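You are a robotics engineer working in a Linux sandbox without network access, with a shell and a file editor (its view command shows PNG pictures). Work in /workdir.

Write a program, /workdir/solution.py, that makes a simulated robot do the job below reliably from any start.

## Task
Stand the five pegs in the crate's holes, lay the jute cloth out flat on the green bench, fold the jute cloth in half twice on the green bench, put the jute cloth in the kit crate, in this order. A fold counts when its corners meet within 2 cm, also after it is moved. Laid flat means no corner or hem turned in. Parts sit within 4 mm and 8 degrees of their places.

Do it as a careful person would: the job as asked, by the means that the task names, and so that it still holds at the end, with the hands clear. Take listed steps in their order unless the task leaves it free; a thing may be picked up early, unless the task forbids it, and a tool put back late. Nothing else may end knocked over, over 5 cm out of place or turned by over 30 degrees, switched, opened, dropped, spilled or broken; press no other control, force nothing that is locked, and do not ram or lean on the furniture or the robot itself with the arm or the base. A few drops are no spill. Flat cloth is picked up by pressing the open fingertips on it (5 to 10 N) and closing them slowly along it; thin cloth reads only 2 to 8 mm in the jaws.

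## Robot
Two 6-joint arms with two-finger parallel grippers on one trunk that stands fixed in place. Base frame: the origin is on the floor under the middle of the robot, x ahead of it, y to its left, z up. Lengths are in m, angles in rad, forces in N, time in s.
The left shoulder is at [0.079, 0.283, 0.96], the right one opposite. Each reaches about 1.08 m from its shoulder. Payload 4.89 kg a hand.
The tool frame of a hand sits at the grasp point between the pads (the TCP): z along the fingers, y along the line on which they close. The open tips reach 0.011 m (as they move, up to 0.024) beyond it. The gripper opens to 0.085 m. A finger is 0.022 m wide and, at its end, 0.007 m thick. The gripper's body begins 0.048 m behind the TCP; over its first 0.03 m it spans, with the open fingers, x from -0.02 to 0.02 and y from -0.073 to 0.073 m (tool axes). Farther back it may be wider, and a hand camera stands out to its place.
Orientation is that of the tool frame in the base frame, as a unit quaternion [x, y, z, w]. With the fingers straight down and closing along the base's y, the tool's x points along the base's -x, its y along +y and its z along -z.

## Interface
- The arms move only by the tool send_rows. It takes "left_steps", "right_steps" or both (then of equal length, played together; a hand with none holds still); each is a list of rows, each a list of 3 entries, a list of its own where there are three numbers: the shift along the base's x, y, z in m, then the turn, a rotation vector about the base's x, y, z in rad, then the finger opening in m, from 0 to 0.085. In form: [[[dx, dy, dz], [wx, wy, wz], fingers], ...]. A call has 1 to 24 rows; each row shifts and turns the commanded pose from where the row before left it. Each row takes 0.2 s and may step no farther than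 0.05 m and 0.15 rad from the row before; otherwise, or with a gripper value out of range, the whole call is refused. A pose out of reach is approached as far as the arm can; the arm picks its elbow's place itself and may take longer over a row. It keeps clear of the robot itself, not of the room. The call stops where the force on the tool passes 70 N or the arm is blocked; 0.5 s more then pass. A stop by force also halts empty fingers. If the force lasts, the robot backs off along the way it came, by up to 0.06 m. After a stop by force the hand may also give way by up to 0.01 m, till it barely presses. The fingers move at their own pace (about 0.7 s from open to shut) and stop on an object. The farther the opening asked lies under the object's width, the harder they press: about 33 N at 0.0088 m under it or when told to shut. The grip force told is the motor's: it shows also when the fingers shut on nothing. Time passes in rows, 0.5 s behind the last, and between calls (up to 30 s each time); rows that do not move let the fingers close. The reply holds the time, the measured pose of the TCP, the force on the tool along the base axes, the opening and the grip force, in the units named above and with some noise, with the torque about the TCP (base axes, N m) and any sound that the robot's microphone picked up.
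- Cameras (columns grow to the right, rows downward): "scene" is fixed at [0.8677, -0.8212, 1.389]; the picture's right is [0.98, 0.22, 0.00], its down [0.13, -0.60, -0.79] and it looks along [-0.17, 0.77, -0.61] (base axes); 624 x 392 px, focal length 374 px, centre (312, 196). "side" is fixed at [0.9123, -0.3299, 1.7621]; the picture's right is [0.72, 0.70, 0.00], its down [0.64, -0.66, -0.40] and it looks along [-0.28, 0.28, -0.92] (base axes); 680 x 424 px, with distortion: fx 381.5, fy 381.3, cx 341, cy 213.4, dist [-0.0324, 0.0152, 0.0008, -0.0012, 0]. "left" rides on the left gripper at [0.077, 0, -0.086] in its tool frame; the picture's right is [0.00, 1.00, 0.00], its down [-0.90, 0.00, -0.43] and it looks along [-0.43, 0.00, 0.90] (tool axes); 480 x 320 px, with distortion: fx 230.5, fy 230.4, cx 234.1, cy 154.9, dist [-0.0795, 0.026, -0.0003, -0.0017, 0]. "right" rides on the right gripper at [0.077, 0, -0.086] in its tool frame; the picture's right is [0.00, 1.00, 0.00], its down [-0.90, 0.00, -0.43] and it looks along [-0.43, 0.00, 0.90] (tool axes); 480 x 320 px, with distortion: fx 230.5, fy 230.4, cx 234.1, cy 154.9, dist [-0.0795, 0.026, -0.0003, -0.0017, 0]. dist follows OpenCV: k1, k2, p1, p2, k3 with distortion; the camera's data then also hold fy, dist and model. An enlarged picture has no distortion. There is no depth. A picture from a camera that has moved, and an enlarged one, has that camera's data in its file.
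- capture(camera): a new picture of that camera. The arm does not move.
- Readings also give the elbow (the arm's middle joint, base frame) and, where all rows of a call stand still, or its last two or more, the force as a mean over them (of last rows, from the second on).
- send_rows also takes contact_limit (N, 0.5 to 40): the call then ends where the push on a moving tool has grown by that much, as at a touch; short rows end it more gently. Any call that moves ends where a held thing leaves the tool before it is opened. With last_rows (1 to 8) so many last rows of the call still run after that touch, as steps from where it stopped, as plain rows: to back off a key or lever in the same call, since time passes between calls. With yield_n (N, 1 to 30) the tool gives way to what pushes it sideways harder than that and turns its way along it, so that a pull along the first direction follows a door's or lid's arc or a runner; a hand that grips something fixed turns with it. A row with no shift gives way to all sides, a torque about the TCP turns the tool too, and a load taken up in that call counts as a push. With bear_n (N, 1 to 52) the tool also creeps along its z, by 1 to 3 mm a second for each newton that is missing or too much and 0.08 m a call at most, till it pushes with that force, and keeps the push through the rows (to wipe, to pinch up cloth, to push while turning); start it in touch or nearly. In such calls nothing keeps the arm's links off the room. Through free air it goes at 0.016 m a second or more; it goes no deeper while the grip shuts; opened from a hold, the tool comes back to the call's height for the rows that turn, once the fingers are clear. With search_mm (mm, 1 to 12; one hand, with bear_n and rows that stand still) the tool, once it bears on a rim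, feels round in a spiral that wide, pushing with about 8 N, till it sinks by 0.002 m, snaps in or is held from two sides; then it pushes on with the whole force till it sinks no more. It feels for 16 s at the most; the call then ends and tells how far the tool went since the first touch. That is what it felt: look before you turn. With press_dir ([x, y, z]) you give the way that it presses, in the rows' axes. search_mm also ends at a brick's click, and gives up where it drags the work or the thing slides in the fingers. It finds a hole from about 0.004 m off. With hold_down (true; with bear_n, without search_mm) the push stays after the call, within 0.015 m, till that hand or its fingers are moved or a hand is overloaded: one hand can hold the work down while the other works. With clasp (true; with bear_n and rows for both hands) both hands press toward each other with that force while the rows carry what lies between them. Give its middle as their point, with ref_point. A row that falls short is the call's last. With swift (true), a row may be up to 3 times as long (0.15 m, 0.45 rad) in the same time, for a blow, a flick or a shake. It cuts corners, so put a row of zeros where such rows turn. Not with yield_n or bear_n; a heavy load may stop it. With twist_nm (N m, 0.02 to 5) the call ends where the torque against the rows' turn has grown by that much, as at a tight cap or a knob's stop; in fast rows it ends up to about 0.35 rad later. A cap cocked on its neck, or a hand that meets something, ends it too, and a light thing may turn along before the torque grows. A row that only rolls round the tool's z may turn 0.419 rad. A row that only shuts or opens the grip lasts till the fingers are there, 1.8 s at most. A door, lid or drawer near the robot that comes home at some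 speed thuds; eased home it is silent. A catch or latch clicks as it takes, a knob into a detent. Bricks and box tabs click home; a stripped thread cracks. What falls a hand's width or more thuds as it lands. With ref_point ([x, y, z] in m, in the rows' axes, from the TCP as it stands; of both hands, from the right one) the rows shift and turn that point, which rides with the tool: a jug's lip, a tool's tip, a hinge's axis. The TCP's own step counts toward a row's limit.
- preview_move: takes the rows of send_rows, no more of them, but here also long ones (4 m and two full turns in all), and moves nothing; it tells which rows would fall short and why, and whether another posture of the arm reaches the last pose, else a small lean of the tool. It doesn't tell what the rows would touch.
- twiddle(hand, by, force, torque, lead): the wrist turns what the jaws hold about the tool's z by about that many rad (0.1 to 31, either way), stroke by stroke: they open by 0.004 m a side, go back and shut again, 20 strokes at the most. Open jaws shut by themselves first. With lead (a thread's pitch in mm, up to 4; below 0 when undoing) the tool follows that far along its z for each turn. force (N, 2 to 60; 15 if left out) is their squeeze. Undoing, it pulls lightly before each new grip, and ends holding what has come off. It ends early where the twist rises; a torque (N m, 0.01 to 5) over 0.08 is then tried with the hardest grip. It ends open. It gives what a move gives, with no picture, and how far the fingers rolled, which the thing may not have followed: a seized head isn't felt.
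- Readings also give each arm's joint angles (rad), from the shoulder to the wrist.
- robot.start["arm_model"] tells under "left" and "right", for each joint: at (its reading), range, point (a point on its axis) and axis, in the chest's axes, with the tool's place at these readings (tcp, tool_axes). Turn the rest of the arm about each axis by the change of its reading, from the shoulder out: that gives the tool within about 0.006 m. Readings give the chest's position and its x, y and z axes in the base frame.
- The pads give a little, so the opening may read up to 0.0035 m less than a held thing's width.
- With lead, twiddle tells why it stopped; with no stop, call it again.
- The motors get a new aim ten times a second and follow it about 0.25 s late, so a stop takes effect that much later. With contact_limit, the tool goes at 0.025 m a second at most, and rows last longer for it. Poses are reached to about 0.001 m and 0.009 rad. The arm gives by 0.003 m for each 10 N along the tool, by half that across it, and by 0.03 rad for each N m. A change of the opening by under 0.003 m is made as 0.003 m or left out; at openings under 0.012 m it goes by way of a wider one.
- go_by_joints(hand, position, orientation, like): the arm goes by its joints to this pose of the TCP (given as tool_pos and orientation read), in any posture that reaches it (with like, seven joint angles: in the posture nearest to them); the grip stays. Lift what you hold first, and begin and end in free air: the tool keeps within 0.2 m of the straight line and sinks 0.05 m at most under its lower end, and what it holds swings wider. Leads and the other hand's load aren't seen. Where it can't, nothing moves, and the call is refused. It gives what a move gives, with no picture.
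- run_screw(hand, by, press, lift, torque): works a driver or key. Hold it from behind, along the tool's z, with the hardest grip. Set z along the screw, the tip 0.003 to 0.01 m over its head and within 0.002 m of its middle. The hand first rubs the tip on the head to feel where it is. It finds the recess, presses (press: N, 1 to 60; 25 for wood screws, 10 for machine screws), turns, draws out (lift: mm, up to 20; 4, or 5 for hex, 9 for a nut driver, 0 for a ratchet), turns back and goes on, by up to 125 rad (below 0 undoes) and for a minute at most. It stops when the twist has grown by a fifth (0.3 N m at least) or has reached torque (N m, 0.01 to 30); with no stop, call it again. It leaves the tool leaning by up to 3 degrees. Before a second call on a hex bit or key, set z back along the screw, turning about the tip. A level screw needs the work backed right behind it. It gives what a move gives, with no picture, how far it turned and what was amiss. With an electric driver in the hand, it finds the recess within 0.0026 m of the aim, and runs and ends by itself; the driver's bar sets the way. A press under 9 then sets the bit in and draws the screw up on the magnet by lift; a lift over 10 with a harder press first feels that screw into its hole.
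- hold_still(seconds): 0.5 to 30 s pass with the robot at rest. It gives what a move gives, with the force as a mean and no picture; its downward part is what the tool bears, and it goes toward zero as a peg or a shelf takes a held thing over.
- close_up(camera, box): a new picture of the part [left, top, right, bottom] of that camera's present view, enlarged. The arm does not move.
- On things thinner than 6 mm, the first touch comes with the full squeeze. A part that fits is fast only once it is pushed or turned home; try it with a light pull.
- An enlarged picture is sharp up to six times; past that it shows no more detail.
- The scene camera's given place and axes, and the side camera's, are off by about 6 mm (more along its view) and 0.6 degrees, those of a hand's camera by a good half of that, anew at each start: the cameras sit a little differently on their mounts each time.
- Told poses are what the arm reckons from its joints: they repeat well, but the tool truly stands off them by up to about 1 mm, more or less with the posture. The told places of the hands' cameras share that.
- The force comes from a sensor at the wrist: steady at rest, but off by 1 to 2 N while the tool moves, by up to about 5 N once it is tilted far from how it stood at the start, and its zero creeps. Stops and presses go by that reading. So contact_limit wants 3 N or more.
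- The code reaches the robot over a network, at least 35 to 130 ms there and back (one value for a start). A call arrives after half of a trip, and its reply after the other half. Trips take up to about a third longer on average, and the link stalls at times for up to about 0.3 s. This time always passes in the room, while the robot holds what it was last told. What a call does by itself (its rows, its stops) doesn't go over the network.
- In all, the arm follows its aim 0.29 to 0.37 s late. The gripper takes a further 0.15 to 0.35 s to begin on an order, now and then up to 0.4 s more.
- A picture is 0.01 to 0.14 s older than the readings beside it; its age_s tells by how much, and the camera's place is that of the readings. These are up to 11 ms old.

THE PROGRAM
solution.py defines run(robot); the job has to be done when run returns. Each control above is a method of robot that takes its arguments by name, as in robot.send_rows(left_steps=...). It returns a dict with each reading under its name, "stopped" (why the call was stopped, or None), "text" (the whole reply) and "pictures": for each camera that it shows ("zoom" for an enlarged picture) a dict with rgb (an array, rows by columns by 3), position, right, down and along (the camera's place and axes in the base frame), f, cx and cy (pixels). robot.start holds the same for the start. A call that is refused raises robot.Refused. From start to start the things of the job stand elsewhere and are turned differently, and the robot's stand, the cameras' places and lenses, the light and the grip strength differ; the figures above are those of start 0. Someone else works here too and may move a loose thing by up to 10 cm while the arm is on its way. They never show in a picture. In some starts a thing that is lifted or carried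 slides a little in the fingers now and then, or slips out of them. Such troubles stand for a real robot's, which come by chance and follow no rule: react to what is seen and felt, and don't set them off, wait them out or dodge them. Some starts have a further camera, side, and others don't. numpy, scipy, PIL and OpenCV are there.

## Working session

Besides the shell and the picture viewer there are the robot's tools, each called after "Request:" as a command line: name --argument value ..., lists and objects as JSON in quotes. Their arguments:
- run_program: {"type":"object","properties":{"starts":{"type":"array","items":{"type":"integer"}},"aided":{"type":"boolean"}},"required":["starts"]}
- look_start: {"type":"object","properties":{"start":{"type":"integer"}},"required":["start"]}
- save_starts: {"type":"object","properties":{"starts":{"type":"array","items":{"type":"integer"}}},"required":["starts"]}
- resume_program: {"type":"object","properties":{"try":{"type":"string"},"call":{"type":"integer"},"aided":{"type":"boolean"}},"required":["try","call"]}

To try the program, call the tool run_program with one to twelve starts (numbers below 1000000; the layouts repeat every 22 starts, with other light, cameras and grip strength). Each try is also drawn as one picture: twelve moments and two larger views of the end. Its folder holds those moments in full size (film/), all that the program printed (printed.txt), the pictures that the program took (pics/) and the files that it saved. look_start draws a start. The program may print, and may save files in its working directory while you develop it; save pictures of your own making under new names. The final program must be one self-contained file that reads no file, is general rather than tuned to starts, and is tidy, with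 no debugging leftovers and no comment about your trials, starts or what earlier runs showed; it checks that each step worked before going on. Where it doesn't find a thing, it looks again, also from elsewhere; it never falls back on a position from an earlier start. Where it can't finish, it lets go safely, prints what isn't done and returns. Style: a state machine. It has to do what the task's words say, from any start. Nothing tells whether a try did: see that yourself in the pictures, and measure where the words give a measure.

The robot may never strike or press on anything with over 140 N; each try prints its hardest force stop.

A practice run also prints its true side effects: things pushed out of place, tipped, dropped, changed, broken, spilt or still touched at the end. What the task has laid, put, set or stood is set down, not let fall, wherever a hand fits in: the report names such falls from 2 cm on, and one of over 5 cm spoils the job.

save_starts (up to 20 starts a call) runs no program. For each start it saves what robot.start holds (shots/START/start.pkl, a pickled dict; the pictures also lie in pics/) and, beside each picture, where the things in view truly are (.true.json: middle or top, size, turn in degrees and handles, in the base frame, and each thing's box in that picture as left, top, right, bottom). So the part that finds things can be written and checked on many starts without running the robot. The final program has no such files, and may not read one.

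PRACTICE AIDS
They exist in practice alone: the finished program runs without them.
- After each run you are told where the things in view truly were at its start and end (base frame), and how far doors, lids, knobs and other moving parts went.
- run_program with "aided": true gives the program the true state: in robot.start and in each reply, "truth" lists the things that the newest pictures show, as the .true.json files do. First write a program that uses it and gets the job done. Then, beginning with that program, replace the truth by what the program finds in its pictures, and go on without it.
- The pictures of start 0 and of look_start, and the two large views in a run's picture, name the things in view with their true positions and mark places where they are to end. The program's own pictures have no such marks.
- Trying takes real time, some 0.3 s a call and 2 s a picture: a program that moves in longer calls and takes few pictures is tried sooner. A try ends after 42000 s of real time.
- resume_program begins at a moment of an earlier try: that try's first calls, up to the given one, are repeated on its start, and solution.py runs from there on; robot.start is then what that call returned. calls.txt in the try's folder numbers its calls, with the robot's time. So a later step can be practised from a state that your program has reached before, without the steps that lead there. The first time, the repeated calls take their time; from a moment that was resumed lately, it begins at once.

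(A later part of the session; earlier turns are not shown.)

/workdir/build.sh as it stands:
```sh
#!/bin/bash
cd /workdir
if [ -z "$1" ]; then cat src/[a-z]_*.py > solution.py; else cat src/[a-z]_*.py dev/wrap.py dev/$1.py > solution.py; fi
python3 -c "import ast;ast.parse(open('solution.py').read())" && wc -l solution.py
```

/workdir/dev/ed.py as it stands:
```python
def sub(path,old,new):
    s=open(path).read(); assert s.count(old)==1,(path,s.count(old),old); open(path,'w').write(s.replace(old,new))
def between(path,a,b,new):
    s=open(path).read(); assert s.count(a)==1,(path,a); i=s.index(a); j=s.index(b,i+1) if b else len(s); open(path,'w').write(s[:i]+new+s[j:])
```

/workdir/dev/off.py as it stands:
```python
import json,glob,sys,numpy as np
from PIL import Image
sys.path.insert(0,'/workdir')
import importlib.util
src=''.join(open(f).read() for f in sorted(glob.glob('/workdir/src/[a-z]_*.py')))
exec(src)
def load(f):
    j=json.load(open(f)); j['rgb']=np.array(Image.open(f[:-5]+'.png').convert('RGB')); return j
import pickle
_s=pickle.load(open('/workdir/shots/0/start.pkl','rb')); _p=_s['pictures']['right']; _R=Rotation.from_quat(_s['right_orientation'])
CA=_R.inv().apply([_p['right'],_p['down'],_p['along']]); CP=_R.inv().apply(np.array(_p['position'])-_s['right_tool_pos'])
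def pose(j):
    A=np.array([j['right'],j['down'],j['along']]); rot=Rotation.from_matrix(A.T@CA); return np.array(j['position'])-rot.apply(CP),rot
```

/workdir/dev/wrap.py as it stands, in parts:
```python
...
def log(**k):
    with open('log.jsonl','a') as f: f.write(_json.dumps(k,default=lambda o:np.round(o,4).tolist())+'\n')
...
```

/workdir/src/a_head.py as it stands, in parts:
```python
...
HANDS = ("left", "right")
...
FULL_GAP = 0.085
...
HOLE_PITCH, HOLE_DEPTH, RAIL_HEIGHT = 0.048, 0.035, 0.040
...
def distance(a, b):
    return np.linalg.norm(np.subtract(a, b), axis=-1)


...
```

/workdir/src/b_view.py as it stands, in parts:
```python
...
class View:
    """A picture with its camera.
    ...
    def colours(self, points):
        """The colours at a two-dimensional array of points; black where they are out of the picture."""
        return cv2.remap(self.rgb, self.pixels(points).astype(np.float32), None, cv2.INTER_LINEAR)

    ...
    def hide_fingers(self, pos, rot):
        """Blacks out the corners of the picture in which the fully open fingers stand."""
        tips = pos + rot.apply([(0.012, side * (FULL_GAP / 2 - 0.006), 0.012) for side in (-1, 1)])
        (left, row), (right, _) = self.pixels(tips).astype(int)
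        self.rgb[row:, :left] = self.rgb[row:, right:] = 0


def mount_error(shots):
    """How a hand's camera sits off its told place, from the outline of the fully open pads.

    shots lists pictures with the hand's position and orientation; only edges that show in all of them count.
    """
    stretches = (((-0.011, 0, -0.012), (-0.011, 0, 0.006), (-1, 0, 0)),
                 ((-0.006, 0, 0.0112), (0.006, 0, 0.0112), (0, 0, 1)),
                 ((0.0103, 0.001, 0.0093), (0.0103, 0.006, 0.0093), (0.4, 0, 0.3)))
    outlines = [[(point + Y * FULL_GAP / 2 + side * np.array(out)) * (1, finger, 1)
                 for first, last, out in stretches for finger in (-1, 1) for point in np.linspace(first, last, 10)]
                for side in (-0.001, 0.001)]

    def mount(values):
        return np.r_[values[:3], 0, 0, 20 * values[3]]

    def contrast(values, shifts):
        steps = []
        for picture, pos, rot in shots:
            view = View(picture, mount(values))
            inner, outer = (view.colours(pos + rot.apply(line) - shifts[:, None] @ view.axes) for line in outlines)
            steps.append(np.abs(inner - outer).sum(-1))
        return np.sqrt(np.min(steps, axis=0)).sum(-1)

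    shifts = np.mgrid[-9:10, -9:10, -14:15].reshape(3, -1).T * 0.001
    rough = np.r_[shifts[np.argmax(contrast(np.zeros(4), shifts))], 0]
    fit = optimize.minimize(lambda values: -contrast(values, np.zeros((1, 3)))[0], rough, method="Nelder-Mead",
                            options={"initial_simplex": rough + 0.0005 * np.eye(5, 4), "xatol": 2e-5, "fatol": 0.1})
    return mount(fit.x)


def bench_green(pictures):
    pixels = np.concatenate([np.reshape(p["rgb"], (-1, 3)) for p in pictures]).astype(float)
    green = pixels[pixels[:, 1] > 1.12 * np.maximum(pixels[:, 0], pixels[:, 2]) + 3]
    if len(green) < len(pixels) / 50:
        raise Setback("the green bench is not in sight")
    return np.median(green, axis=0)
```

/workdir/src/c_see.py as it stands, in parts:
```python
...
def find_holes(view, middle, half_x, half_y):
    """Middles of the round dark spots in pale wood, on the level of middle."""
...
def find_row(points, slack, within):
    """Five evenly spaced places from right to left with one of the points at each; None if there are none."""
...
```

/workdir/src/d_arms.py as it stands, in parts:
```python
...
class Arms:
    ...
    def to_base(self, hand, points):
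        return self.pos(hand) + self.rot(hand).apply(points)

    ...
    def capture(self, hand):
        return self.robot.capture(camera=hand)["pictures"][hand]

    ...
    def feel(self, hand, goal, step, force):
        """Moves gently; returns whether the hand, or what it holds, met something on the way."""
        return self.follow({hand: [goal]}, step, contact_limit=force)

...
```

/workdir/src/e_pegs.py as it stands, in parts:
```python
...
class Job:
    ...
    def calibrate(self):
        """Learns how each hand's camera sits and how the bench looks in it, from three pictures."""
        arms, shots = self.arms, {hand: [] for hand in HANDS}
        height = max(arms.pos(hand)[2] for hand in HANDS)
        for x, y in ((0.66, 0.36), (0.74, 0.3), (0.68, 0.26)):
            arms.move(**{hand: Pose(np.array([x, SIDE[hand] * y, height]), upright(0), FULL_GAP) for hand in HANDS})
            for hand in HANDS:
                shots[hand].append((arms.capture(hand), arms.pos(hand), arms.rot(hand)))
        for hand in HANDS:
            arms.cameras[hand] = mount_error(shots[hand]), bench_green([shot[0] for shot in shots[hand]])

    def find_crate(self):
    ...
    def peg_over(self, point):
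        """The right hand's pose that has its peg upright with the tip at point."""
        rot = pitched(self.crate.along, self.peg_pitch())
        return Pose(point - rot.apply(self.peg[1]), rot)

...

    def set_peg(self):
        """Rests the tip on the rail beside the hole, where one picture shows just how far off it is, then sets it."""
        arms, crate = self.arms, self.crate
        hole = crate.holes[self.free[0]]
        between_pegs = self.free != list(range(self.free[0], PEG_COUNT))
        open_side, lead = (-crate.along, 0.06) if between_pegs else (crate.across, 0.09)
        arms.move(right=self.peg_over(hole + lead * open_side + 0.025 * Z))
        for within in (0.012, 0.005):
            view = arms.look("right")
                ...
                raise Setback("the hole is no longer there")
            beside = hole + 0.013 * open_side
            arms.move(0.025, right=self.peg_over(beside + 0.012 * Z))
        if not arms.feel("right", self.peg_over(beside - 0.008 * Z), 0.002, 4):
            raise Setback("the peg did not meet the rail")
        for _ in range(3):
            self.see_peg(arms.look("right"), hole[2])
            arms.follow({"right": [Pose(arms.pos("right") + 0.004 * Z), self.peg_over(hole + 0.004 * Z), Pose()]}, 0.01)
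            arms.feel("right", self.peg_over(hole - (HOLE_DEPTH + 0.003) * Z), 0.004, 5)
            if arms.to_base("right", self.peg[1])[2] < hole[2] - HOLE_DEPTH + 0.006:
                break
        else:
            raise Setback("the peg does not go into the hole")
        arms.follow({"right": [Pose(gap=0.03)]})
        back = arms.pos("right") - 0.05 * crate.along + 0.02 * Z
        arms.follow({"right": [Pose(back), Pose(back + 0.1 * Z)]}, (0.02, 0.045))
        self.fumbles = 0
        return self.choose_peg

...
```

Request:
run_program --starts '[223]' --aided true

```text
start 223: the program ran to its end; ended at 5 s after 6 calls; force stops 0; side effects: none; picture: runs/077_start223/film.png
truly, at the start (base frame, m): ground peg middle [0.691, 0.36, 0.798], turned -127.0 degrees; ground peg middle [0.749, 0.376, 0.798], turned -127.0 degrees; ground peg middle [0.749, 0.316, 0.798], turned -127.0 degrees; ground peg middle [0.806, 0.333, 0.798], turned -127.0 degrees; ground peg middle [0.806, 0.273, 0.798], turned -127.0 degrees; jute cloth middle [0.867, -0.004, 0.744], its own corners [[0.724, 0.157, 0.741], [0.723, -0.187, 0.742], [0.755, -0.087, 0.742], [0.865, 0.066, 0.743]], 56% lying open; green bench top [0.86, -0.01, 0.74], turned -90.0 degrees; kit crate top [0.839, -0.37, 0.745], turned -90.0 degrees; peg block middle [0.766, 0.336, 0.757], turned -127.0 degrees; kit crate middle [0.82, -0.37, 0.76], turned -90.0 degrees
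truly, at the end (base frame, m): ground peg middle [0.691, 0.36, 0.798], turned -127.0 degrees; ground peg middle [0.749, 0.376, 0.798], turned -127.0 degrees; ground peg middle [0.749, 0.316, 0.798], turned -127.0 degrees; ground peg middle [0.806, 0.333, 0.798], turned -127.0 degrees; ground peg middle [0.806, 0.273, 0.798], turned -127.0 degrees; jute cloth middle [0.867, -0.004, 0.744], its own corners [[0.724, 0.157, 0.741], [0.723, -0.187, 0.742], [0.755, -0.087, 0.742], [0.865, 0.066, 0.743]], 56% lying open; green bench top [0.86, -0.01, 0.74], turned -90.0 degrees; kit crate top [0.839, -0.37, 0.745], turned -90.0 degrees; peg block middle [0.766, 0.336, 0.757], turned -127.0 degrees; kit crate middle [0.82, -0.37, 0.76], turned -90.0 degrees
[0.6597, -0.3595, 1.0205] [0.0, 1.0, 0.001, -0.001] None None [ 0.0779  0.0001 -0.0863]
[0.7408, -0.3004, 1.0199] [0.0, 1.0, 0.0, -0.001] None None [ 0.0777  0.0002 -0.0864]
[0.6794, -0.2599, 1.0198] [0.0, 1.0, -0.001, 0.002] None None [ 0.0777  0.     -0.0869]
['stopped', 'text', 'taken', 'truth', 'pictures']
taken
```

```bash
cd /workdir && python3 - <<'E'
import sys; sys.path.insert(0,'dev')
from ed import sub,between
between('src/b_view.py','def mount_error(','def bench_green','''def mount_error(pictures, pos, rot):
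    """How a hand's camera sits off its told place, from the outline of the fully open pads.

    Only edges that show in all the pictures count; pos and rot are the hand's pose at the last one.
    """
    stretches = (((-0.011, 0, -0.012), (-0.011, 0, 0.006)), ((-0.006, 0, 0.0112), (0.006, 0, 0.0112)),
                 ((0.0103, 0.001, 0.0093), (0.0103, 0.006, 0.0093)))
    outline = pos + rot.apply([(point + Y * FULL_GAP / 2) * (1, finger, 1)
                               for ends in stretches for finger in (-1, 1) for point in np.linspace(*ends, 10)])
    edges = np.min([sum(ndimage.gaussian_gradient_magnitude(np.float32(picture["rgb"])[..., k], 1) for k in range(3))
                    for picture in pictures], axis=0)
    drawing = pictures[-1] | {"rgb": np.sqrt(edges)}

    def mount(values):
        return np.r_[values[:3], 0, 0, 20 * values[3]]

    def match(values, shifts):
        view = View(drawing, mount(values))
        return view.colours(outline - shifts[:, None] @ view.axes).sum(-1)

    shifts = np.mgrid[-12:13, -12:13, -18:19].reshape(3, -1).T * 0.001
    rough = np.r_[shifts[np.argmax(match(np.zeros(4), shifts))], 0]
    fit = optimize.minimize(lambda values: -match(values, np.zeros((1, 3)))[0], rough, method="Nelder-Mead",
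                            options={"initial_simplex": rough + 0.0005 * np.eye(5, 4), "xatol": 2e-5, "fatol": 0.1})
    return mount(fit.x)


''')
sub('src/e_pegs.py','''                shots[hand].append((arms.capture(hand), arms.pos(hand), arms.rot(hand)))
        for hand in HANDS:
            arms.cameras[hand] = mount_error(shots[hand]), bench_green([shot[0] for shot in shots[hand]])
''','''                shots[hand].append(arms.capture(hand))
        for hand, pictures in shots.items():
            arms.cameras[hand] = mount_error(pictures, arms.pos(hand), arms.rot(hand)), bench_green(pictures)
''')
E
cd dev && cat > o4.py <<'E'
from off import *
from multiprocessing import Pool
np.set_printoptions(suppress=True,precision=1,linewidth=200)
def one(d):
    rng=np.random.default_rng(0); out=d[-12:]
    for hand in ('left','right'):
        P=[load(f) for f in sorted(glob.glob(d+f'/pics/*_{hand}.json'))[1:7]]
        pos,rot=pose(P[2])
        m=mount_error(P[:3],pos,rot); M=[]
        for _ in range(8):
            s=rng.uniform(-0.003,0.003,3); p=P[2]; A=np.array([p['right'],p['down'],p['along']])
            M.append(mount_error(P[:3],pos+s@A,rot)-np.r_[s,0,0,0])
        out+=f' {hand} {m[[0,1,2,5]]*1000} dev {np.abs(np.array(M)-m).max(0)[[0,1,2,5]]*1000}'
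    g=bench_green(P[:3]); p=P[5]
    v=View(p,m,g); v.hide_fingers(*pose(p))
    row=find_row(find_holes(v,v.pos+(0.1,0,-0.29),0.2,0.35),0.35,0.003)
    r=v.pos+(row-v.pos)*HOLE_PITCH/distance(row[0],row[1])
    return out+f' rail {r.mean(0)*1000}'
for o in Pool(4).map(one,sorted(sys.argv[1:])): print(o)
E
time python3 o4.py ../runs/075_* ../runs/076_*
```

```text
075_start220 left [-1.7  0.3  7.2  0.7] dev [0.1 0.1 0.1 1.4] right [-2.5  0.6  1.9 -4.6] dev [0.1 0.  0.2 0.9] rail [ 676.8 -370.5  778.6]
075_start221 left [-0.5 -1.3  3.  -2.9] dev [0.2 0.1 0.1 3.4] right [-0.3  1.1  1.3 -0.8] dev [0.3 0.4 0.1 7.9] rail [ 727.8 -468.4  779.2]
075_start222 left [ 0.1 -0.7 -5.1 -2.6] dev [0.  0.  0.2 0.3] right [ 0.3 -1.5  0.3 -5.9] dev [0.  0.  0.1 0.9] rail [ 678.2 -368.7  778.9]
075_start223 left [-2.3  3.4  2.9  2.4] dev [0.  0.  0.1 0.6] right [ 1.5  1.6 -4.3  3.5] dev [0.1 0.2 0.2 2.3] rail [ 676.8 -370.9  779.2]
075_start224 left [ 1.4  4.1 -5.3 -1.9] dev [0.1 0.1 0.1 1.9] right [ 0.2  2.2  1.4 -7.4] dev [0.  0.1 0.1 1.1] rail [ 678.3 -370.1  779. ]
075_start225 left [-0.2  2.7  3.1 -2.2] dev [0.  0.  0.2 0.1] right [0.3 0.6 1.  1.8] dev [0.1 0.1 0.4 1.3] rail [ 677.5 -369.9  779.7]
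075_start226 left [-5.6 -2.1 -4.4 -3.8] dev [0.1 0.  0.1 1.2] right [ 0.  -1.2 -0.3 -8.4] dev [0.  0.  0.1 0.3] rail [ 678.9 -419.9  778.6]
075_start227 left [0.5 4.5 0.2 2.8] dev [0.  0.  0.  0.3] right [ 2.6  1.1  2.6 -1.6] dev [0.  0.  0.1 0.6] rail [ 676.2 -370.1  779.8]
075_start228 left [ 1.2  0.3  2.1 -5.9] dev [0.1 0.1 0.1 1.6] right [-0.5  0.5 -2.6  3.5] dev [0.  0.  0.1 0.4] rail [ 679.1 -270.4  778.9]
075_start229 left [-1.5 -1.7  8.9 -1.5] dev [0.  0.  0.1 0.5] right [ 0.6  3.  -6.9  1.6] dev [0.1 0.1 0.3 1.5] rail [ 677.8 -319.5  778.9]
075_start230 left [ 0.5  2.5  0.3 -7.4] dev [0.1 0.1 0.2 1.5] right [ 3.1 -2.6  2.3 -9.2] dev [0.2 0.2 0.2 5.1] rail [ 675.5 -369.5  779.9]
076_start220 left [-1.7  0.3  7.2  1.1] dev [0.  0.  0.  0.7] right [-2.5  0.6  1.9 -4. ] dev [0.1 0.1 0.1 1.2] rail [ 676.9 -370.4  778.5]
076_start223 left [-2.3  3.4  2.9  2.9] dev [0.1 0.1 0.1 1.4] right [ 1.4  1.6 -4.4  2.1] dev [0.1 0.  0.1 1.9] rail [ 677.3 -371.2  779.6]
076_start230 left [ 0.5  2.6  0.4 -7.7] dev [0.1 0.1 0.2 1.8] right [ 3.2 -2.6  2.4 -8.5] dev [0.1 0.1 0.2 2.5] rail [ 675.6 -369.4  779.9]
real	0m21.444s
user	0m36.775s
sys	0m4.803s
```

```bash
cd /workdir && python3 - <<'E'
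import sys; sys.path.insert(0,'dev')
from ed import sub,between
sub('src/e_pegs.py','''            arms.feel("right", self.peg_over(hole - (HOLE_DEPTH + 0.003) * Z), 0.004, 5)
            if arms.to_base("right", self.peg[1])[2] < hole[2] - HOLE_DEPTH + 0.006:
                break
''','''            if self.sink_peg(hole):
                break
''')
sub('src/e_pegs.py','''    def set_peg(self):''','''    def sink_peg(self, hole):
        """Lowers the peg and returns whether it went in; one that has slid in the fingers is home early."""
        for _ in range(3):
            self.arms.feel("right", self.peg_over(hole - (HOLE_DEPTH + 0.003) * Z), 0.004, 5)
            depth = hole[2] - self.arms.to_base("right", self.peg[1])[2]
            if not 0.003 < depth < HOLE_DEPTH - 0.006:
                break
        return depth > HOLE_DEPTH / 2

    def set_peg(self):''')
E
./build.sh r_all
```

```text
1274 solution.py
```

Request:
run_program --starts '[223,231,232,233,234,235,236,237,238,239,240,241]'

```text
start 223: the program ran to its end; ended at 416 s after 244 calls; force stops 0; side effects: none; picture: runs/078_start223/film.png
truly, at the start (base frame, m): ground peg middle [0.691, 0.36, 0.798], turned -127.0 degrees; ground peg middle [0.749, 0.376, 0.798], turned -127.0 degrees; ground peg middle [0.749, 0.316, 0.798], turned -127.0 degrees; ground peg middle [0.806, 0.333, 0.798], turned -127.0 degrees; ground peg middle [0.806, 0.273, 0.798], turned -127.0 degrees; jute cloth middle [0.867, -0.004, 0.744], its own corners [[0.724, 0.157, 0.741], [0.723, -0.187, 0.742], [0.755, -0.087, 0.742], [0.865, 0.066, 0.743]], 56% lying open; green bench top [0.86, -0.01, 0.74], turned -90.0 degrees; kit crate top [0.839, -0.37, 0.745], turned -90.0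 degrees; peg block middle [0.766, 0.336, 0.757], turned -127.0 degrees; kit crate middle [0.82, -0.37, 0.76], turned -90.0 degrees
truly, at the end (base frame, m): ground peg middle [0.678, -0.322, 0.798], turned 55.0 degrees; ground peg middle [0.679, -0.274, 0.798], turned 44.0 degrees; ground peg middle [0.677, -0.418, 0.798], turned 61.0 degrees; ground peg middle [0.677, -0.371, 0.798], turned 60.0 degrees; ground peg middle [0.678, -0.467, 0.798], turned 65.0 degrees; jute cloth middle [0.841, -0.376, 0.752], its own corners [[0.74, -0.464, 0.752], [0.736, -0.457, 0.746], [0.736, -0.456, 0.748], [0.739, -0.455, 0.749]], 24% lying open; green bench top [0.86, -0.01, 0.74], turned -90.0 degrees; kit crate top [0.839, -0.37, 0.745], turned -90.0 degrees; kit crate middle [0.82, -0.37, 0.76], turned -90.0 degrees; peg block middle [0.766, 0.336, 0.757], turned -127.0 degrees

start 231: the program ran to its end; ended at 415 s after 245 calls; force stops 0; side effects: none; picture: runs/078_start231/film.png
truly, at the start (base frame, m): ground peg middle [0.672, 0.226, 0.798], turned -91.0 degrees; ground peg middle [0.709, 0.274, 0.798], turned -91.0 degrees; ground peg middle [0.744, 0.225, 0.798], turned -91.0 degrees; ground peg middle [0.781, 0.273, 0.798], turned -91.0 degrees; ground peg middle [0.816, 0.224, 0.798], turned -91.0 degrees; jute cloth middle [0.852, 0.002, 0.743], its own corners [[0.751, 0.191, 0.741], [0.67, -0.143, 0.742], [0.725, -0.054, 0.742], [0.866, 0.072, 0.743]], 56% lying open; green bench top [0.86, -0.01, 0.74], turned -90.0 degrees; kit crate top [0.839, -0.37, 0.745], turned -90.0 degrees; peg block middle [0.746, 0.252, 0.757], turned -91.0 degrees; kit crate middle [0.82, -0.37, 0.76], turned -90.0 degrees
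truly, at the end (base frame, m): ground peg middle [0.68, -0.418, 0.798], turned 106.0 degrees; ground peg middle [0.68, -0.322, 0.798], turned 103.0 degrees; ground peg middle [0.68, -0.466, 0.798], turned 105.0 degrees; ground peg middle [0.68, -0.274, 0.798], turned 104.0 degrees; ground peg middle [0.679, -0.37, 0.798], turned 105.0 degrees; jute cloth middle [0.831, -0.362, 0.75], its own corners [[0.743, -0.463, 0.753], [0.736, -0.456, 0.746], [0.737, -0.455, 0.748], [0.742, -0.457, 0.749]], 26% lying open; green bench top [0.86, -0.01, 0.74], turned -90.0 degrees; kit crate top [0.84, -0.37, 0.745], turned -90.0 degrees; kit crate middle [0.821, -0.37, 0.76], turned -90.0 degrees; peg block middle [0.746, 0.252, 0.757], turned -91.0 degrees

start 232: the program ran to its end; ended at 415 s after 245 calls; force stops 0; side effects: none; picture: runs/078_start232/film.png
truly, at the start (base frame, m): ground peg middle [0.817, 0.242, 0.798], turned -97.0 degrees; ground peg middle [0.859, 0.285, 0.798], turned -97.0 degrees; ground peg middle [0.889, 0.233, 0.798], turned -97.0 degrees; ground peg middle [0.931, 0.276, 0.798], turned -97.0 degrees; ground peg middle [0.96, 0.224, 0.798], turned -97.0 degrees; jute cloth middle [0.861, -0.03, 0.743], its own corners [[0.694, 0.107, 0.741], [0.747, -0.233, 0.742], [0.763, -0.129, 0.742], [0.847, 0.04, 0.743]], 55% lying open; green bench top [0.86, -0.01, 0.74], turned -90.0 degrees; kit crate top [0.839, -0.37, 0.745], turned -90.0 degrees; peg block middle [0.894, 0.259, 0.757], turned -97.0 degrees; kit crate middle [0.82, -0.37, 0.76], turned -90.0 degrees
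truly, at the end (base frame, m): ground peg middle [0.674, -0.466, 0.798], turned 97.0 degrees; ground peg middle [0.676, -0.37, 0.798], turned 94.0 degrees; ground peg middle [0.674, -0.417, 0.798], turned 97.0 degrees; ground peg middle [0.676, -0.274, 0.798], turned 93.0 degrees; ground peg middle [0.674, -0.321, 0.798], turned 97.0 degrees; jute cloth middle [0.838, -0.369, 0.749], its own corners [[0.741, -0.46, 0.752], [0.736, -0.457, 0.746], [0.736, -0.457, 0.748], [0.74, -0.459, 0.748]], 26% lying open; green bench top [0.86, -0.01, 0.74], turned -90.0 degrees; kit crate top [0.837, -0.37, 0.745], turned -90.0 degrees; kit crate middle [0.818, -0.37, 0.76], turned -90.0 degrees; peg block middle [0.894, 0.259, 0.757], turned -97.0 degrees

start 233: the program ran to its end; ended at 778 s after 648 calls; force stops 0; side effects: ground peg0 on the floor; picture: runs/078_start233/film.png
truly, at the start (base frame, m): ground peg middle [0.676, 0.286, 0.798], turned -95.0 degrees; ground peg middle [0.717, 0.33, 0.798], turned -95.0 degrees; ground peg middle [0.748, 0.279, 0.798], turned -95.0 degrees; ground peg middle [0.788, 0.324, 0.798], turned -95.0 degrees; ground peg middle [0.82, 0.273, 0.798], turned -95.0 degrees; jute cloth middle [0.822, -0.031, 0.743], its own corners [[0.682, 0.133, 0.741], [0.675, -0.211, 0.742], [0.708, -0.111, 0.742], [0.823, 0.039, 0.743]], 55% lying open; green bench top [0.86, -0.01, 0.74], turned -90.0 degrees; kit crate top [0.839, -0.37, 0.745], turned -90.0 degrees; peg block middle [0.752, 0.306, 0.757], turned -95.0 degrees; kit crate middle [0.82, -0.37, 0.76], turned -90.0 degrees
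truly, at the end (base frame, m): ground peg middle [0.678, 0.46, 0.008], turned -37.0 degrees; ground peg middle [0.678, -0.321, 0.798], turned 94.0 degrees; ground peg middle [0.678, -0.466, 0.798], turned 100.0 degrees; ground peg middle [0.676, -0.37, 0.798], turned 95.0 degrees; ground peg middle [0.678, -0.418, 0.798], turned 100.0 degrees; jute cloth middle [0.822, -0.031, 0.743], its own corners [[0.682, 0.133, 0.741], [0.675, -0.211, 0.742], [0.708, -0.111, 0.742], [0.823, 0.039, 0.743]], 55% lying open; green bench top [0.86, -0.01, 0.74], turned -90.0 degrees; kit crate top [0.839, -0.37, 0.745], turned -90.0 degrees; peg block middle [0.752, 0.306, 0.757], turned -95.0 degrees; kit crate middle [0.819, -0.37, 0.76], turned -90.0 degrees
pass_peg: the left hand lost its hold
find_fallen: no peg is in sight
find_fallen: no peg is in sight
find_fallen: no peg is in sight
find_fallen: no peg is in sight
find_fallen: no peg is in sight
find_fallen: no peg is in sight
find_fallen: no peg is in sight
find_fallen: no peg is in sight
Not done: stand the pegs in the crate; lay the cloth flat; fold it once; fold it twice; put it in the crate

start 234: the program ran to its end; ended at 409 s after 244 calls; force stops 0; side effects: none; picture: runs/078_start234/film.png
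truly, at the start (base frame, m): ground peg middle [0.74, 0.243, 0.798], turned -95.0 degrees; ground peg middle [0.78, 0.288, 0.798], turned -95.0 degrees; ground peg middle [0.812, 0.237, 0.798], turned -95.0 degrees; ground peg middle [0.852, 0.282, 0.798], turned -95.0 degrees; ground peg middle [0.884, 0.231, 0.798], turned -95.0 degrees; jute cloth middle [0.746, -0.001, 0.743], its own corners [[0.603, 0.159, 0.741], [0.603, -0.185, 0.742], [0.635, -0.084, 0.742], [0.745, 0.069, 0.743]], 54% lying open; green bench top [0.86, -0.01, 0.74], turned -90.0 degrees; kit crate top [0.839, -0.37, 0.745], turned -90.0 degrees; peg block middle [0.816, 0.264, 0.757], turned -95.0 degrees; kit crate middle [0.82, -0.37, 0.76], turned -90.0 degrees
truly, at the end (base frame, m): ground peg middle [0.676, -0.467, 0.798], turned 102.0 degrees; ground peg middle [0.673, -0.323, 0.798], turned 96.0 degrees; ground peg middle [0.673, -0.418, 0.798], turned 100.0 degrees; ground peg middle [0.675, -0.274, 0.798], turned 97.0 degrees; ground peg middle [0.676, -0.37, 0.798], turned 100.0 degrees; jute cloth middle [0.838, -0.37, 0.752], its own corners [[0.744, -0.461, 0.752], [0.734, -0.456, 0.746], [0.735, -0.455, 0.748], [0.745, -0.458, 0.749]], 25% lying open; green bench top [0.86, -0.01, 0.74], turned -90.0 degrees; kit crate top [0.836, -0.37, 0.745], turned -90.0 degrees; kit crate middle [0.817, -0.37, 0.76], turned -90.0 degrees; peg block middle [0.816, 0.264, 0.757], turned -95.0 degrees

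start 235: the program ran to its end; ended at 414 s after 244 calls; force stops 0; side effects: none; picture: runs/078_start235/film.png
truly, at the start (base frame, m): ground peg middle [0.672, 0.214, 0.798], turned -54.0 degrees; ground peg middle [0.673, 0.274, 0.798], turned -54.0 degrees; ground peg middle [0.73, 0.256, 0.798], turned -54.0 degrees; ground peg middle [0.731, 0.316, 0.798], turned -54.0 degrees; ground peg middle [0.789, 0.298, 0.798], turned -54.0 degrees; jute cloth middle [0.811, 0.038, 0.744], its own corners [[0.633, 0.159, 0.741], [0.718, -0.175, 0.742], [0.724, -0.069, 0.742], [0.791, 0.107, 0.743]], 56% lying open; green bench top [0.86, -0.01, 0.74], turned -90.0 degrees; kit crate top [0.839, -0.37, 0.745], turned -90.0 degrees; peg block middle [0.716, 0.279, 0.757], turned -54.0 degrees; kit crate middle [0.82, -0.37, 0.76], turned -90.0 degrees
truly, at the end (base frame, m): ground peg middle [0.678, -0.466, 0.798], turned 143.0 degrees; ground peg middle [0.678, -0.37, 0.798], turned 139.0 degrees; ground peg middle [0.678, -0.418, 0.798], turned 138.0 degrees; ground peg middle [0.677, -0.274, 0.798], turned 134.0 degrees; ground peg middle [0.676, -0.32, 0.798], turned 135.0 degrees; jute cloth middle [0.834, -0.374, 0.75], its own corners [[0.739, -0.465, 0.753], [0.731, -0.462, 0.746], [0.731, -0.461, 0.748], [0.74, -0.459, 0.749]], 26% lying open; green bench top [0.86, -0.01, 0.74], turned -90.0 degrees; kit crate top [0.839, -0.37, 0.745], turned -90.0 degrees; kit crate middle [0.819, -0.37, 0.76], turned -90.0 degrees; peg block middle [0.716, 0.279, 0.757], turned -54.0 degrees

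start 236: the program ran to its end; ended at 414 s after 245 calls; force stops 0; side effects: none; picture: runs/078_start236/film.png
truly, at the start (base frame, m): ground peg middle [0.802, 0.238, 0.798], turned -88.0 degrees; ground peg middle [0.836, 0.287, 0.798], turned -88.0 degrees; ground peg middle [0.874, 0.241, 0.798], turned -88.0 degrees; ground peg middle [0.908, 0.29, 0.798], turned -88.0 degrees; ground peg middle [0.946, 0.244, 0.798], turned -88.0 degrees; jute cloth middle [0.839, -0.001, 0.743], its own corners [[0.734, 0.187, 0.741], [0.658, -0.149, 0.742], [0.712, -0.057, 0.742], [0.854, 0.068, 0.743]], 56% lying open; green bench top [0.86, -0.01, 0.74], turned -90.0 degrees; kit crate top [0.839, -0.37, 0.745], turned -90.0 degrees; kit crate middle [0.82, -0.37, 0.76], turned -90.0 degrees
truly, at the end (base frame, m): ground peg middle [0.677, -0.466, 0.798], turned 105.0 degrees; ground peg middle [0.677, -0.369, 0.798], turned 104.0 degrees; ground peg middle [0.676, -0.417, 0.798], turned 105.0 degrees; ground peg middle [0.676, -0.273, 0.798], turned 102.0 degrees; ground peg middle [0.676, -0.322, 0.798], turned 104.0 degrees; jute cloth middle [0.831, -0.368, 0.75], its own corners [[0.739, -0.462, 0.752], [0.737, -0.462, 0.746], [0.737, -0.46, 0.748], [0.734, -0.458, 0.748]], 26% lying open; green bench top [0.86, -0.01, 0.74], turned -90.0 degrees; kit crate top [0.838, -0.37, 0.745], turned -90.0 degrees; kit crate middle [0.819, -0.37, 0.76], turned -90.0 degrees; peg block middle [0.875, 0.268, 0.757], turned -88.0 degrees

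start 237: the program ran to its end; ended at 411 s after 244 calls; force stops 0; side effects: none; picture: runs/078_start237/film.png
truly, at the start (base frame, m): ground peg middle [0.707, 0.3, 0.798], turned -76.0 degrees; ground peg middle [0.73, 0.355, 0.798], turned -76.0 degrees; ground peg middle [0.776, 0.317, 0.798], turned -76.0 degrees; ground peg middle [0.8, 0.373, 0.798], turned -76.0 degrees; ground peg middle [0.846, 0.335, 0.798], turned -76.0 degrees; jute cloth middle [0.798, 0.032, 0.743], its own corners [[0.654, 0.192, 0.741], [0.655, -0.152, 0.742], [0.686, -0.051, 0.742], [0.797, 0.102, 0.743]], 55% lying open; green bench top [0.86, 0.04, 0.74], turned -90.0 degrees; kit crate top [0.839, -0.32, 0.745], turned -90.0 degrees; peg block middle [0.771, 0.344, 0.757], turned -76.0 degrees; kit crate middle [0.82, -0.32, 0.76], turned -90.0 degrees
truly, at the end (base frame, m): ground peg middle [0.672, -0.415, 0.798], turned 114.0 degrees; ground peg middle [0.672, -0.271, 0.798], turned 108.0 degrees; ground peg middle [0.671, -0.368, 0.798], turned 111.0 degrees; ground peg middle [0.671, -0.223, 0.798], turned 107.0 degrees; ground peg middle [0.672, -0.319, 0.798], turned 108.0 degrees; jute cloth middle [0.831, -0.318, 0.75], its own corners [[0.733, -0.41, 0.753], [0.732, -0.406, 0.746], [0.732, -0.406, 0.748], [0.732, -0.405, 0.749]], 26% lying open; green bench top [0.86, 0.04, 0.74], turned -90.0 degrees; kit crate top [0.835, -0.32, 0.745], turned -90.0 degrees; kit crate middle [0.815, -0.32, 0.76], turned -90.0 degrees; peg block middle [0.771, 0.344, 0.757], turned -76.0 degrees

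start 238: the program ran to its end; ended at 421 s after 244 calls; force stops 0; side effects: none; picture: runs/078_start238/film.png
truly, at the start (base frame, m): ground peg middle [0.823, 0.242, 0.798], turned -76.0 degrees; ground peg middle [0.846, 0.297, 0.798], turned -76.0 degrees; ground peg middle [0.893, 0.259, 0.798], turned -76.0 degrees; ground peg middle [0.916, 0.314, 0.798], turned -76.0 degrees; ground peg middle [0.963, 0.276, 0.798], turned -76.0 degrees; jute cloth middle [0.827, 0.007, 0.744], its own corners [[0.655, 0.137, 0.741], [0.723, -0.2, 0.742], [0.734, -0.096, 0.742], [0.808, 0.076, 0.743]], 55% lying open; green bench top [0.86, -0.01, 0.74], turned -90.0 degrees; kit crate top [0.839, -0.37, 0.745], turned -90.0 degrees; kit crate middle [0.82, -0.37, 0.76], turned -90.0 degrees; peg block middle [0.888, 0.285, 0.757], turned -76.0 degrees
truly, at the end (base frame, m): ground peg middle [0.679, -0.465, 0.798], turned 117.0 degrees; ground peg middle [0.676, -0.37, 0.798], turned 111.0 degrees; ground peg middle [0.679, -0.418, 0.798], turned 114.0 degrees; ground peg middle [0.678, -0.274, 0.798], turned 110.0 degrees; ground peg middle [0.678, -0.323, 0.798], turned 112.0 degrees; jute cloth middle [0.845, -0.376, 0.749], its own corners [[0.744, -0.462, 0.755], [0.743, -0.463, 0.746], [0.743, -0.462, 0.748], [0.743, -0.459, 0.749]], 25% lying open; green bench top [0.86, -0.01, 0.74], turned -90.0 degrees; kit crate top [0.839, -0.37, 0.745], turned -90.0 degrees; kit crate middle [0.82, -0.37, 0.76], turned -90.0 degrees; peg block middle [0.888, 0.285, 0.757], turned -76.0 degrees

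start 239: the program ran to its end; ended at 415 s after 244 calls; force stops 0; side effects: none; picture: runs/078_start239/film.png
truly, at the start (base frame, m): ground peg middle [0.79, 0.254, 0.798], turned -107.0 degrees; ground peg middle [0.839, 0.29, 0.798], turned -107.0 degrees; ground peg middle [0.859, 0.233, 0.798], turned -107.0 degrees; ground peg middle [0.908, 0.268, 0.798], turned -107.0 degrees; ground peg middle [0.928, 0.212, 0.798], turned -107.0 degrees; jute cloth middle [0.829, 0.016, 0.744], its own corners [[0.701, 0.188, 0.741], [0.671, -0.155, 0.742], [0.71, -0.058, 0.742], [0.833, 0.085, 0.743]], 55% lying open; green bench top [0.86, -0.01, 0.74], turned -90.0 degrees; kit crate top [0.839, -0.37, 0.745], turned -90.0 degrees; peg block middle [0.868, 0.258, 0.757], turned -107.0 degrees; kit crate middle [0.82, -0.37, 0.76], turned -90.0 degrees
truly, at the end (base frame, m): ground peg middle [0.676, -0.466, 0.798], turned 87.0 degrees; ground peg middle [0.676, -0.321, 0.798], turned 81.0 degrees; ground peg middle [0.676, -0.418, 0.798], turned 87.0 degrees; ground peg middle [0.676, -0.273, 0.798], turned 81.0 degrees; ground peg middle [0.676, -0.369, 0.798], turned 87.0 degrees; jute cloth middle [0.841, -0.376, 0.749], its own corners [[0.74, -0.453, 0.753], [0.727, -0.46, 0.746], [0.728, -0.459, 0.748], [0.742, -0.453, 0.749]], 27% lying open; green bench top [0.86, -0.01, 0.74], turned -90.0 degrees; kit crate top [0.837, -0.37, 0.745], turned -90.0 degrees; kit crate middle [0.817, -0.37, 0.76], turned -90.0 degrees; peg block middle [0.868, 0.258, 0.757], turned -107.0 degrees

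start 240: the program ran to its end; ended at 426 s after 244 calls; force stops 0; side effects: none; picture: runs/078_start240/film.png
truly, at the start (base frame, m): ground peg middle [0.648, 0.292, 0.798], turned -87.0 degrees; ground peg middle [0.681, 0.341, 0.798], turned -87.0 degrees; ground peg middle [0.719, 0.295, 0.798], turned -87.0 degrees; ground peg middle [0.753, 0.344, 0.798], turned -87.0 degrees; ground peg middle [0.791, 0.298, 0.798], turned -87.0 degrees; jute cloth middle [0.81, -0.019, 0.744], its own corners [[0.655, 0.131, 0.741], [0.682, -0.213, 0.742], [0.706, -0.11, 0.742], [0.804, 0.05, 0.743]], 55% lying open; green bench top [0.86, -0.01, 0.74], turned -90.0 degrees; kit crate top [0.839, -0.37, 0.745], turned -90.0 degrees; peg block middle [0.72, 0.321, 0.757], turned -87.0 degrees; kit crate middle [0.82, -0.37, 0.76], turned -90.0 degrees
truly, at the end (base frame, m): ground peg middle [0.674, -0.37, 0.798], turned 105.0 degrees; ground peg middle [0.674, -0.274, 0.798], turned 102.0 degrees; ground peg middle [0.675, -0.467, 0.798], turned 105.0 degrees; ground peg middle [0.676, -0.322, 0.798], turned 101.0 degrees; ground peg middle [0.675, -0.418, 0.798], turned 105.0 degrees; jute cloth middle [0.835, -0.363, 0.75], its own corners [[0.741, -0.462, 0.752], [0.738, -0.452, 0.746], [0.738, -0.451, 0.748], [0.738, -0.452, 0.749]], 26% lying open; green bench top [0.86, -0.01, 0.74], turned -90.0 degrees; kit crate top [0.837, -0.37, 0.745], turned -90.0 degrees; kit crate middle [0.818, -0.37, 0.76], turned -90.0 degrees; peg block middle [0.72, 0.321, 0.757], turned -87.0 degrees

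start 241: the program ran to its end; ended at 411 s after 244 calls; force stops 0; side effects: none; picture: runs/078_start241/film.png
truly, at the start (base frame, m): ground peg middle [0.624, 0.374, 0.798], turned -95.0 degrees; ground peg middle [0.663, 0.419, 0.798], turned -95.0 degrees; ground peg middle [0.695, 0.368, 0.798], turned -95.0 degrees; ground peg middle [0.735, 0.413, 0.798], turned -95.0 degrees; ground peg middle [0.767, 0.362, 0.798], turned -95.0 degrees; jute cloth middle [0.831, 0.135, 0.744], its own corners [[0.669, 0.278, 0.741], [0.71, -0.063, 0.742], [0.73, 0.039, 0.742], [0.821, 0.203, 0.743]], 55% lying open; green bench top [0.86, 0.09, 0.74], turned -90.0 degrees; kit crate top [0.839, -0.27, 0.745], turned -90.0 degrees; peg block middle [0.699, 0.395, 0.757], turned -95.0 degrees; kit crate middle [0.82, -0.27, 0.76], turned -90.0 degrees
truly, at the end (base frame, m): ground peg middle [0.678, -0.269, 0.798], turned 90.0 degrees; ground peg middle [0.678, -0.174, 0.798], turned 84.0 degrees; ground peg middle [0.676, -0.318, 0.798], turned 90.0 degrees; ground peg middle [0.676, -0.222, 0.798], turned 86.0 degrees; ground peg middle [0.678, -0.366, 0.798], turned 90.0 degrees; jute cloth middle [0.827, -0.265, 0.75], its own corners [[0.743, -0.36, 0.753], [0.728, -0.354, 0.746], [0.728, -0.353, 0.747], [0.729, -0.358, 0.749]], 25% lying open; green bench top [0.86, 0.09, 0.74], turned -90.0 degrees; kit crate top [0.839, -0.27, 0.745], turned -90.0 degrees; kit crate middle [0.819, -0.27, 0.76], turned -90.0 degrees; peg block middle [0.699, 0.395, 0.757], turned -95.0 degrees
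```

```bash
cd /workdir && python3 - <<'E'
import json
L=[json.loads(l) for l in open('runs/078_start233/log.jsonl')]
for j in L[:60]:
    if 'odd' in j: print(j['n'],j['t'],[o[:160] for o in j['odd']])
    elif j.get('tag') in('draw_peg','pass_peg','take_peg','recover_peg'): print(j['n'],j['t'],j['tag'],j['gaps'],j.get('setback',''),j.get('peg',''))
E
ls runs/078_start233/pics | grep -v json | grep -E "zoom|scene" | head; ls runs/078_start233/film
```

```text
26 23.3 take_peg [0.0241, 0.0853]  [[0.7473, 0.2774, 0.8452], [0.7473, 0.2774, 0.7442]]
27 24.9 draw_peg [0.0241, 0.0853]  
34 37.9 pass_peg [0.0449, 0.0088]  
55 69.4 take_peg [0.0241, 0.0853]  [[0.8183, 0.2709, 0.8452], [0.8183, 0.2709, 0.7442]]
56 71.0 draw_peg [0.0241, 0.0853]  
63 84.2 pass_peg [0.0449, 0.0088]  
84 116.4 take_peg [0.0235, 0.0853]  [[0.6755, 0.284, 0.8452], [0.6755, 0.284, 0.7442]]
85 118.0 draw_peg [0.0235, 0.0853]  
86 119.9 ['heard: thud', 'stopped in row 7 (left hand): the held thing left the tool; the commanded pose is now the measured one']
86 119.9 pass_peg [0.0, 0.0354] the left hand lost its hold 
87 121.5 ['heard: thud, thud']
90 127.9 recover_peg [0.0853, 0.0853]  
100 139.2 take_peg [0.0241, 0.0853]  [[0.7863, 0.3217, 0.8452], [0.7863, 0.3217, 0.7442]]
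101 140.8 draw_peg [0.0241, 0.0853]  
108 153.7 pass_peg [0.0452, 0.0088]  
129 185.2 take_peg [0.0241, 0.0847]  [[0.7154, 0.3281, 0.8452], [0.7154, 0.3281, 0.7442]]
130 186.8 draw_peg [0.0241, 0.0847]  
137 200.0 pass_peg [0.0452, 0.0088]  
210 289.3 recover_peg [0.0853, 0.0853]  
272 358.4 recover_peg [0.0853, 0.0853]  
334 427.1 recover_peg [0.0853, 0.0853]  
000_scene.png
00_0s.png
01_35s.png
02_61s.png
03_100s.png
04_145s.png
05_184s.png
06_261s.png
07_324s.png
08_447s.png
09_619s.png
10_688s.png
11_778s.png
```

View /workdir/runs/078_start233/film.png

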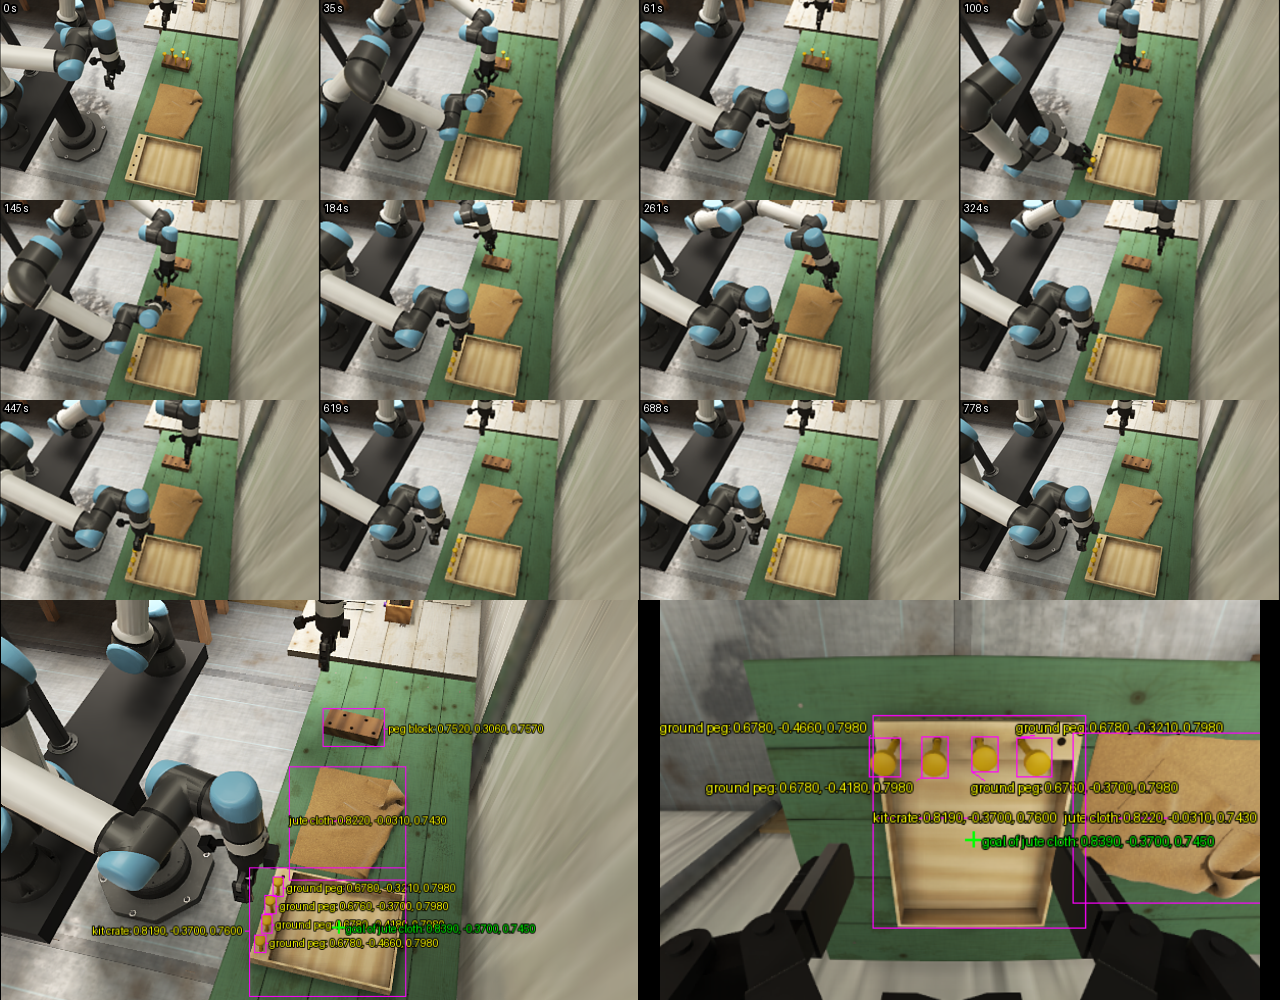

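```bash
cd /workdir && python3 - <<'E'
import json,glob,numpy as np,collections
G=collections.Counter()
for f in sorted(glob.glob('runs/*/log.jsonl')):
    pr=open(f[:-9]+'printed.txt').read()
    if 'FAULT' in pr or 'DROP' in pr: continue
    try: L=[json.loads(l) for l in open(f)]
    except: continue
    last=None
    for i,j in enumerate(L):
        if j.get('tag')=='take_peg' and 'gaps' in j: tp=j
        if j.get('tag')=='draw_peg' and 'gaps' in j:
            last=j; G[round(j['gaps'][0],4)]+=1
        if j.get('tag') in('pass_peg','draw_peg','set_peg') and 'setback' in j:
            print(f[5:-10],j['tag'],j['setback'],last['gaps'][0],round(j['t']-last['t'],1),j['t'],tp.get('peg',[''])[0],[o[:60] for o in L[i-1].get('odd',[])],[p for p in tp.get('pegs',[]) if np.hypot(p[0]-tp['peg'][0][0],p[1]-tp['peg'][0][1])<0.01],[p for p in last.get('pegs',[]) if p[2]>0.82])
print(sorted(G.items()))
E
```

```text
Traceback (most recent call last):
  File "<stdin>", line 14, in <module>
NameError: name 'tp' is not defined. Did you mean: 'np'?
```

```bash
cd /workdir && cat > dev/slips.py <<'E'
import json,glob,numpy as np,collections
G=collections.Counter()
for f in sorted(glob.glob('runs/*/log.jsonl')):
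    pr=open(f[:-9]+'printed.txt').read()
    if 'FAULT' in pr or 'DROP' in pr: continue
    try: L=[json.loads(l) for l in open(f)]
    except: continue
    last=None; tp={}
    for i,j in enumerate(L):
        if j.get('tag')=='take_peg' and 'gaps' in j: tp=j
        if j.get('tag')=='draw_peg' and 'gaps' in j:
            last=j; G[round(j['gaps'][0],4)]+=1
        if j.get('tag') in('pass_peg','draw_peg','set_peg') and 'setback' in j and last:
            print(f[5:-10],j['tag'],j['setback'],last['gaps'][0],round(j['t']-last['t'],1),j['t'],tp.get('peg',[''])[0],[o[:60] for o in L[i-1].get('odd',[])],[p for p in last.get('pegs',[]) if p[2]>0.82])
print(sorted(G.items()))
E
python3 dev/slips.py
```

```text
020_start0 set_peg the hole is no longer there 0.0235 17.9 85.0  [] [[0.741, 0.27, 0.852, 3]]
020_start2 pass_peg the left hand lost its hold 0.024 1.9 24.7  ['stopped in row 7 (left hand): the held thing left the tool; '] [[0.718, 0.284, 0.853, 3]]
020_start45 set_peg the hole is no longer there 0.0235 17.5 126.2  [] [[0.744, 0.188, 0.853, 3]]
021_start0 draw_peg the left hand lost its hold 0.0 0.0 153.1 [0.6985, 0.3099, 0.845] ['stopped in row 4 (left hand): the held thing left the tool; '] []
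027_start64 set_peg the hole is no longer there 0.0236 15.4 220.6 [0.6809, 0.3389, 0.8448] [] [[0.681, 0.341, 0.853, 3]]
027_start64 set_peg the hole is no longer there 0.0236 33.5 238.7 [0.6809, 0.3389, 0.8448] [] [[0.681, 0.341, 0.853, 3]]
032_start68 pass_peg the left hand lost its hold 0.0241 2.3 25.4 [0.7182, 0.2815, 0.8446] ['stopped in row 8 (left hand): the held thing left the tool; '] [[0.718, 0.284, 0.852, 4]]
032_start68 draw_peg the peg is no longer there 0.0452 0.0 40.8 [0.7182, 0.2815, 0.8446] [] []
032_start68 draw_peg the peg is no longer there 0.0452 0.0 53.6 [0.7182, 0.2815, 0.8446] [] []
032_start68 draw_peg the peg is no longer there 0.0452 0.0 65.7 [0.7182, 0.2815, 0.8446] [] []
032_start68 draw_peg the peg is no longer there 0.0452 0.0 77.7 [0.7182, 0.2815, 0.8446] [] []
032_start68 draw_peg the peg is no longer there 0.0452 0.0 89.6 [0.7182, 0.2815, 0.8446] [] []
032_start68 draw_peg the peg is no longer there 0.0452 0.0 101.6 [0.7182, 0.2815, 0.8446] [] []
032_start68 draw_peg the peg is no longer there 0.0452 0.0 113.8 [0.7182, 0.2815, 0.8446] [] []
032_start68 draw_peg the peg is no longer there 0.0452 0.0 126.2 [0.7182, 0.2815, 0.8446] [] []
064_start72 pass_peg the left hand lost its hold 0.0235 2.4 72.0 [0.7965, 0.2576, 0.8451] ['heard: thud', 'stopped in row 9 (left hand): the held thing left the tool; '] [[0.798, 0.26, 0.853, 3]]
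078_start233 pass_peg the left hand lost its hold 0.0235 1.9 119.9 [0.6755, 0.284, 0.8452] ['heard: thud', 'stopped in row 7 (left hand): the held thing left the tool; '] []
[(0.0, 1), (0.0229, 1), (0.023, 2), (0.0231, 22), (0.0232, 47), (0.0234, 44), (0.0235, 48), (0.0236, 78), (0.0237, 53), (0.0238, 19), (0.0239, 87), (0.024, 122), (0.0241, 150), (0.0242, 10), (0.0244, 1), (0.0245, 6), (0.0452, 8)]
```

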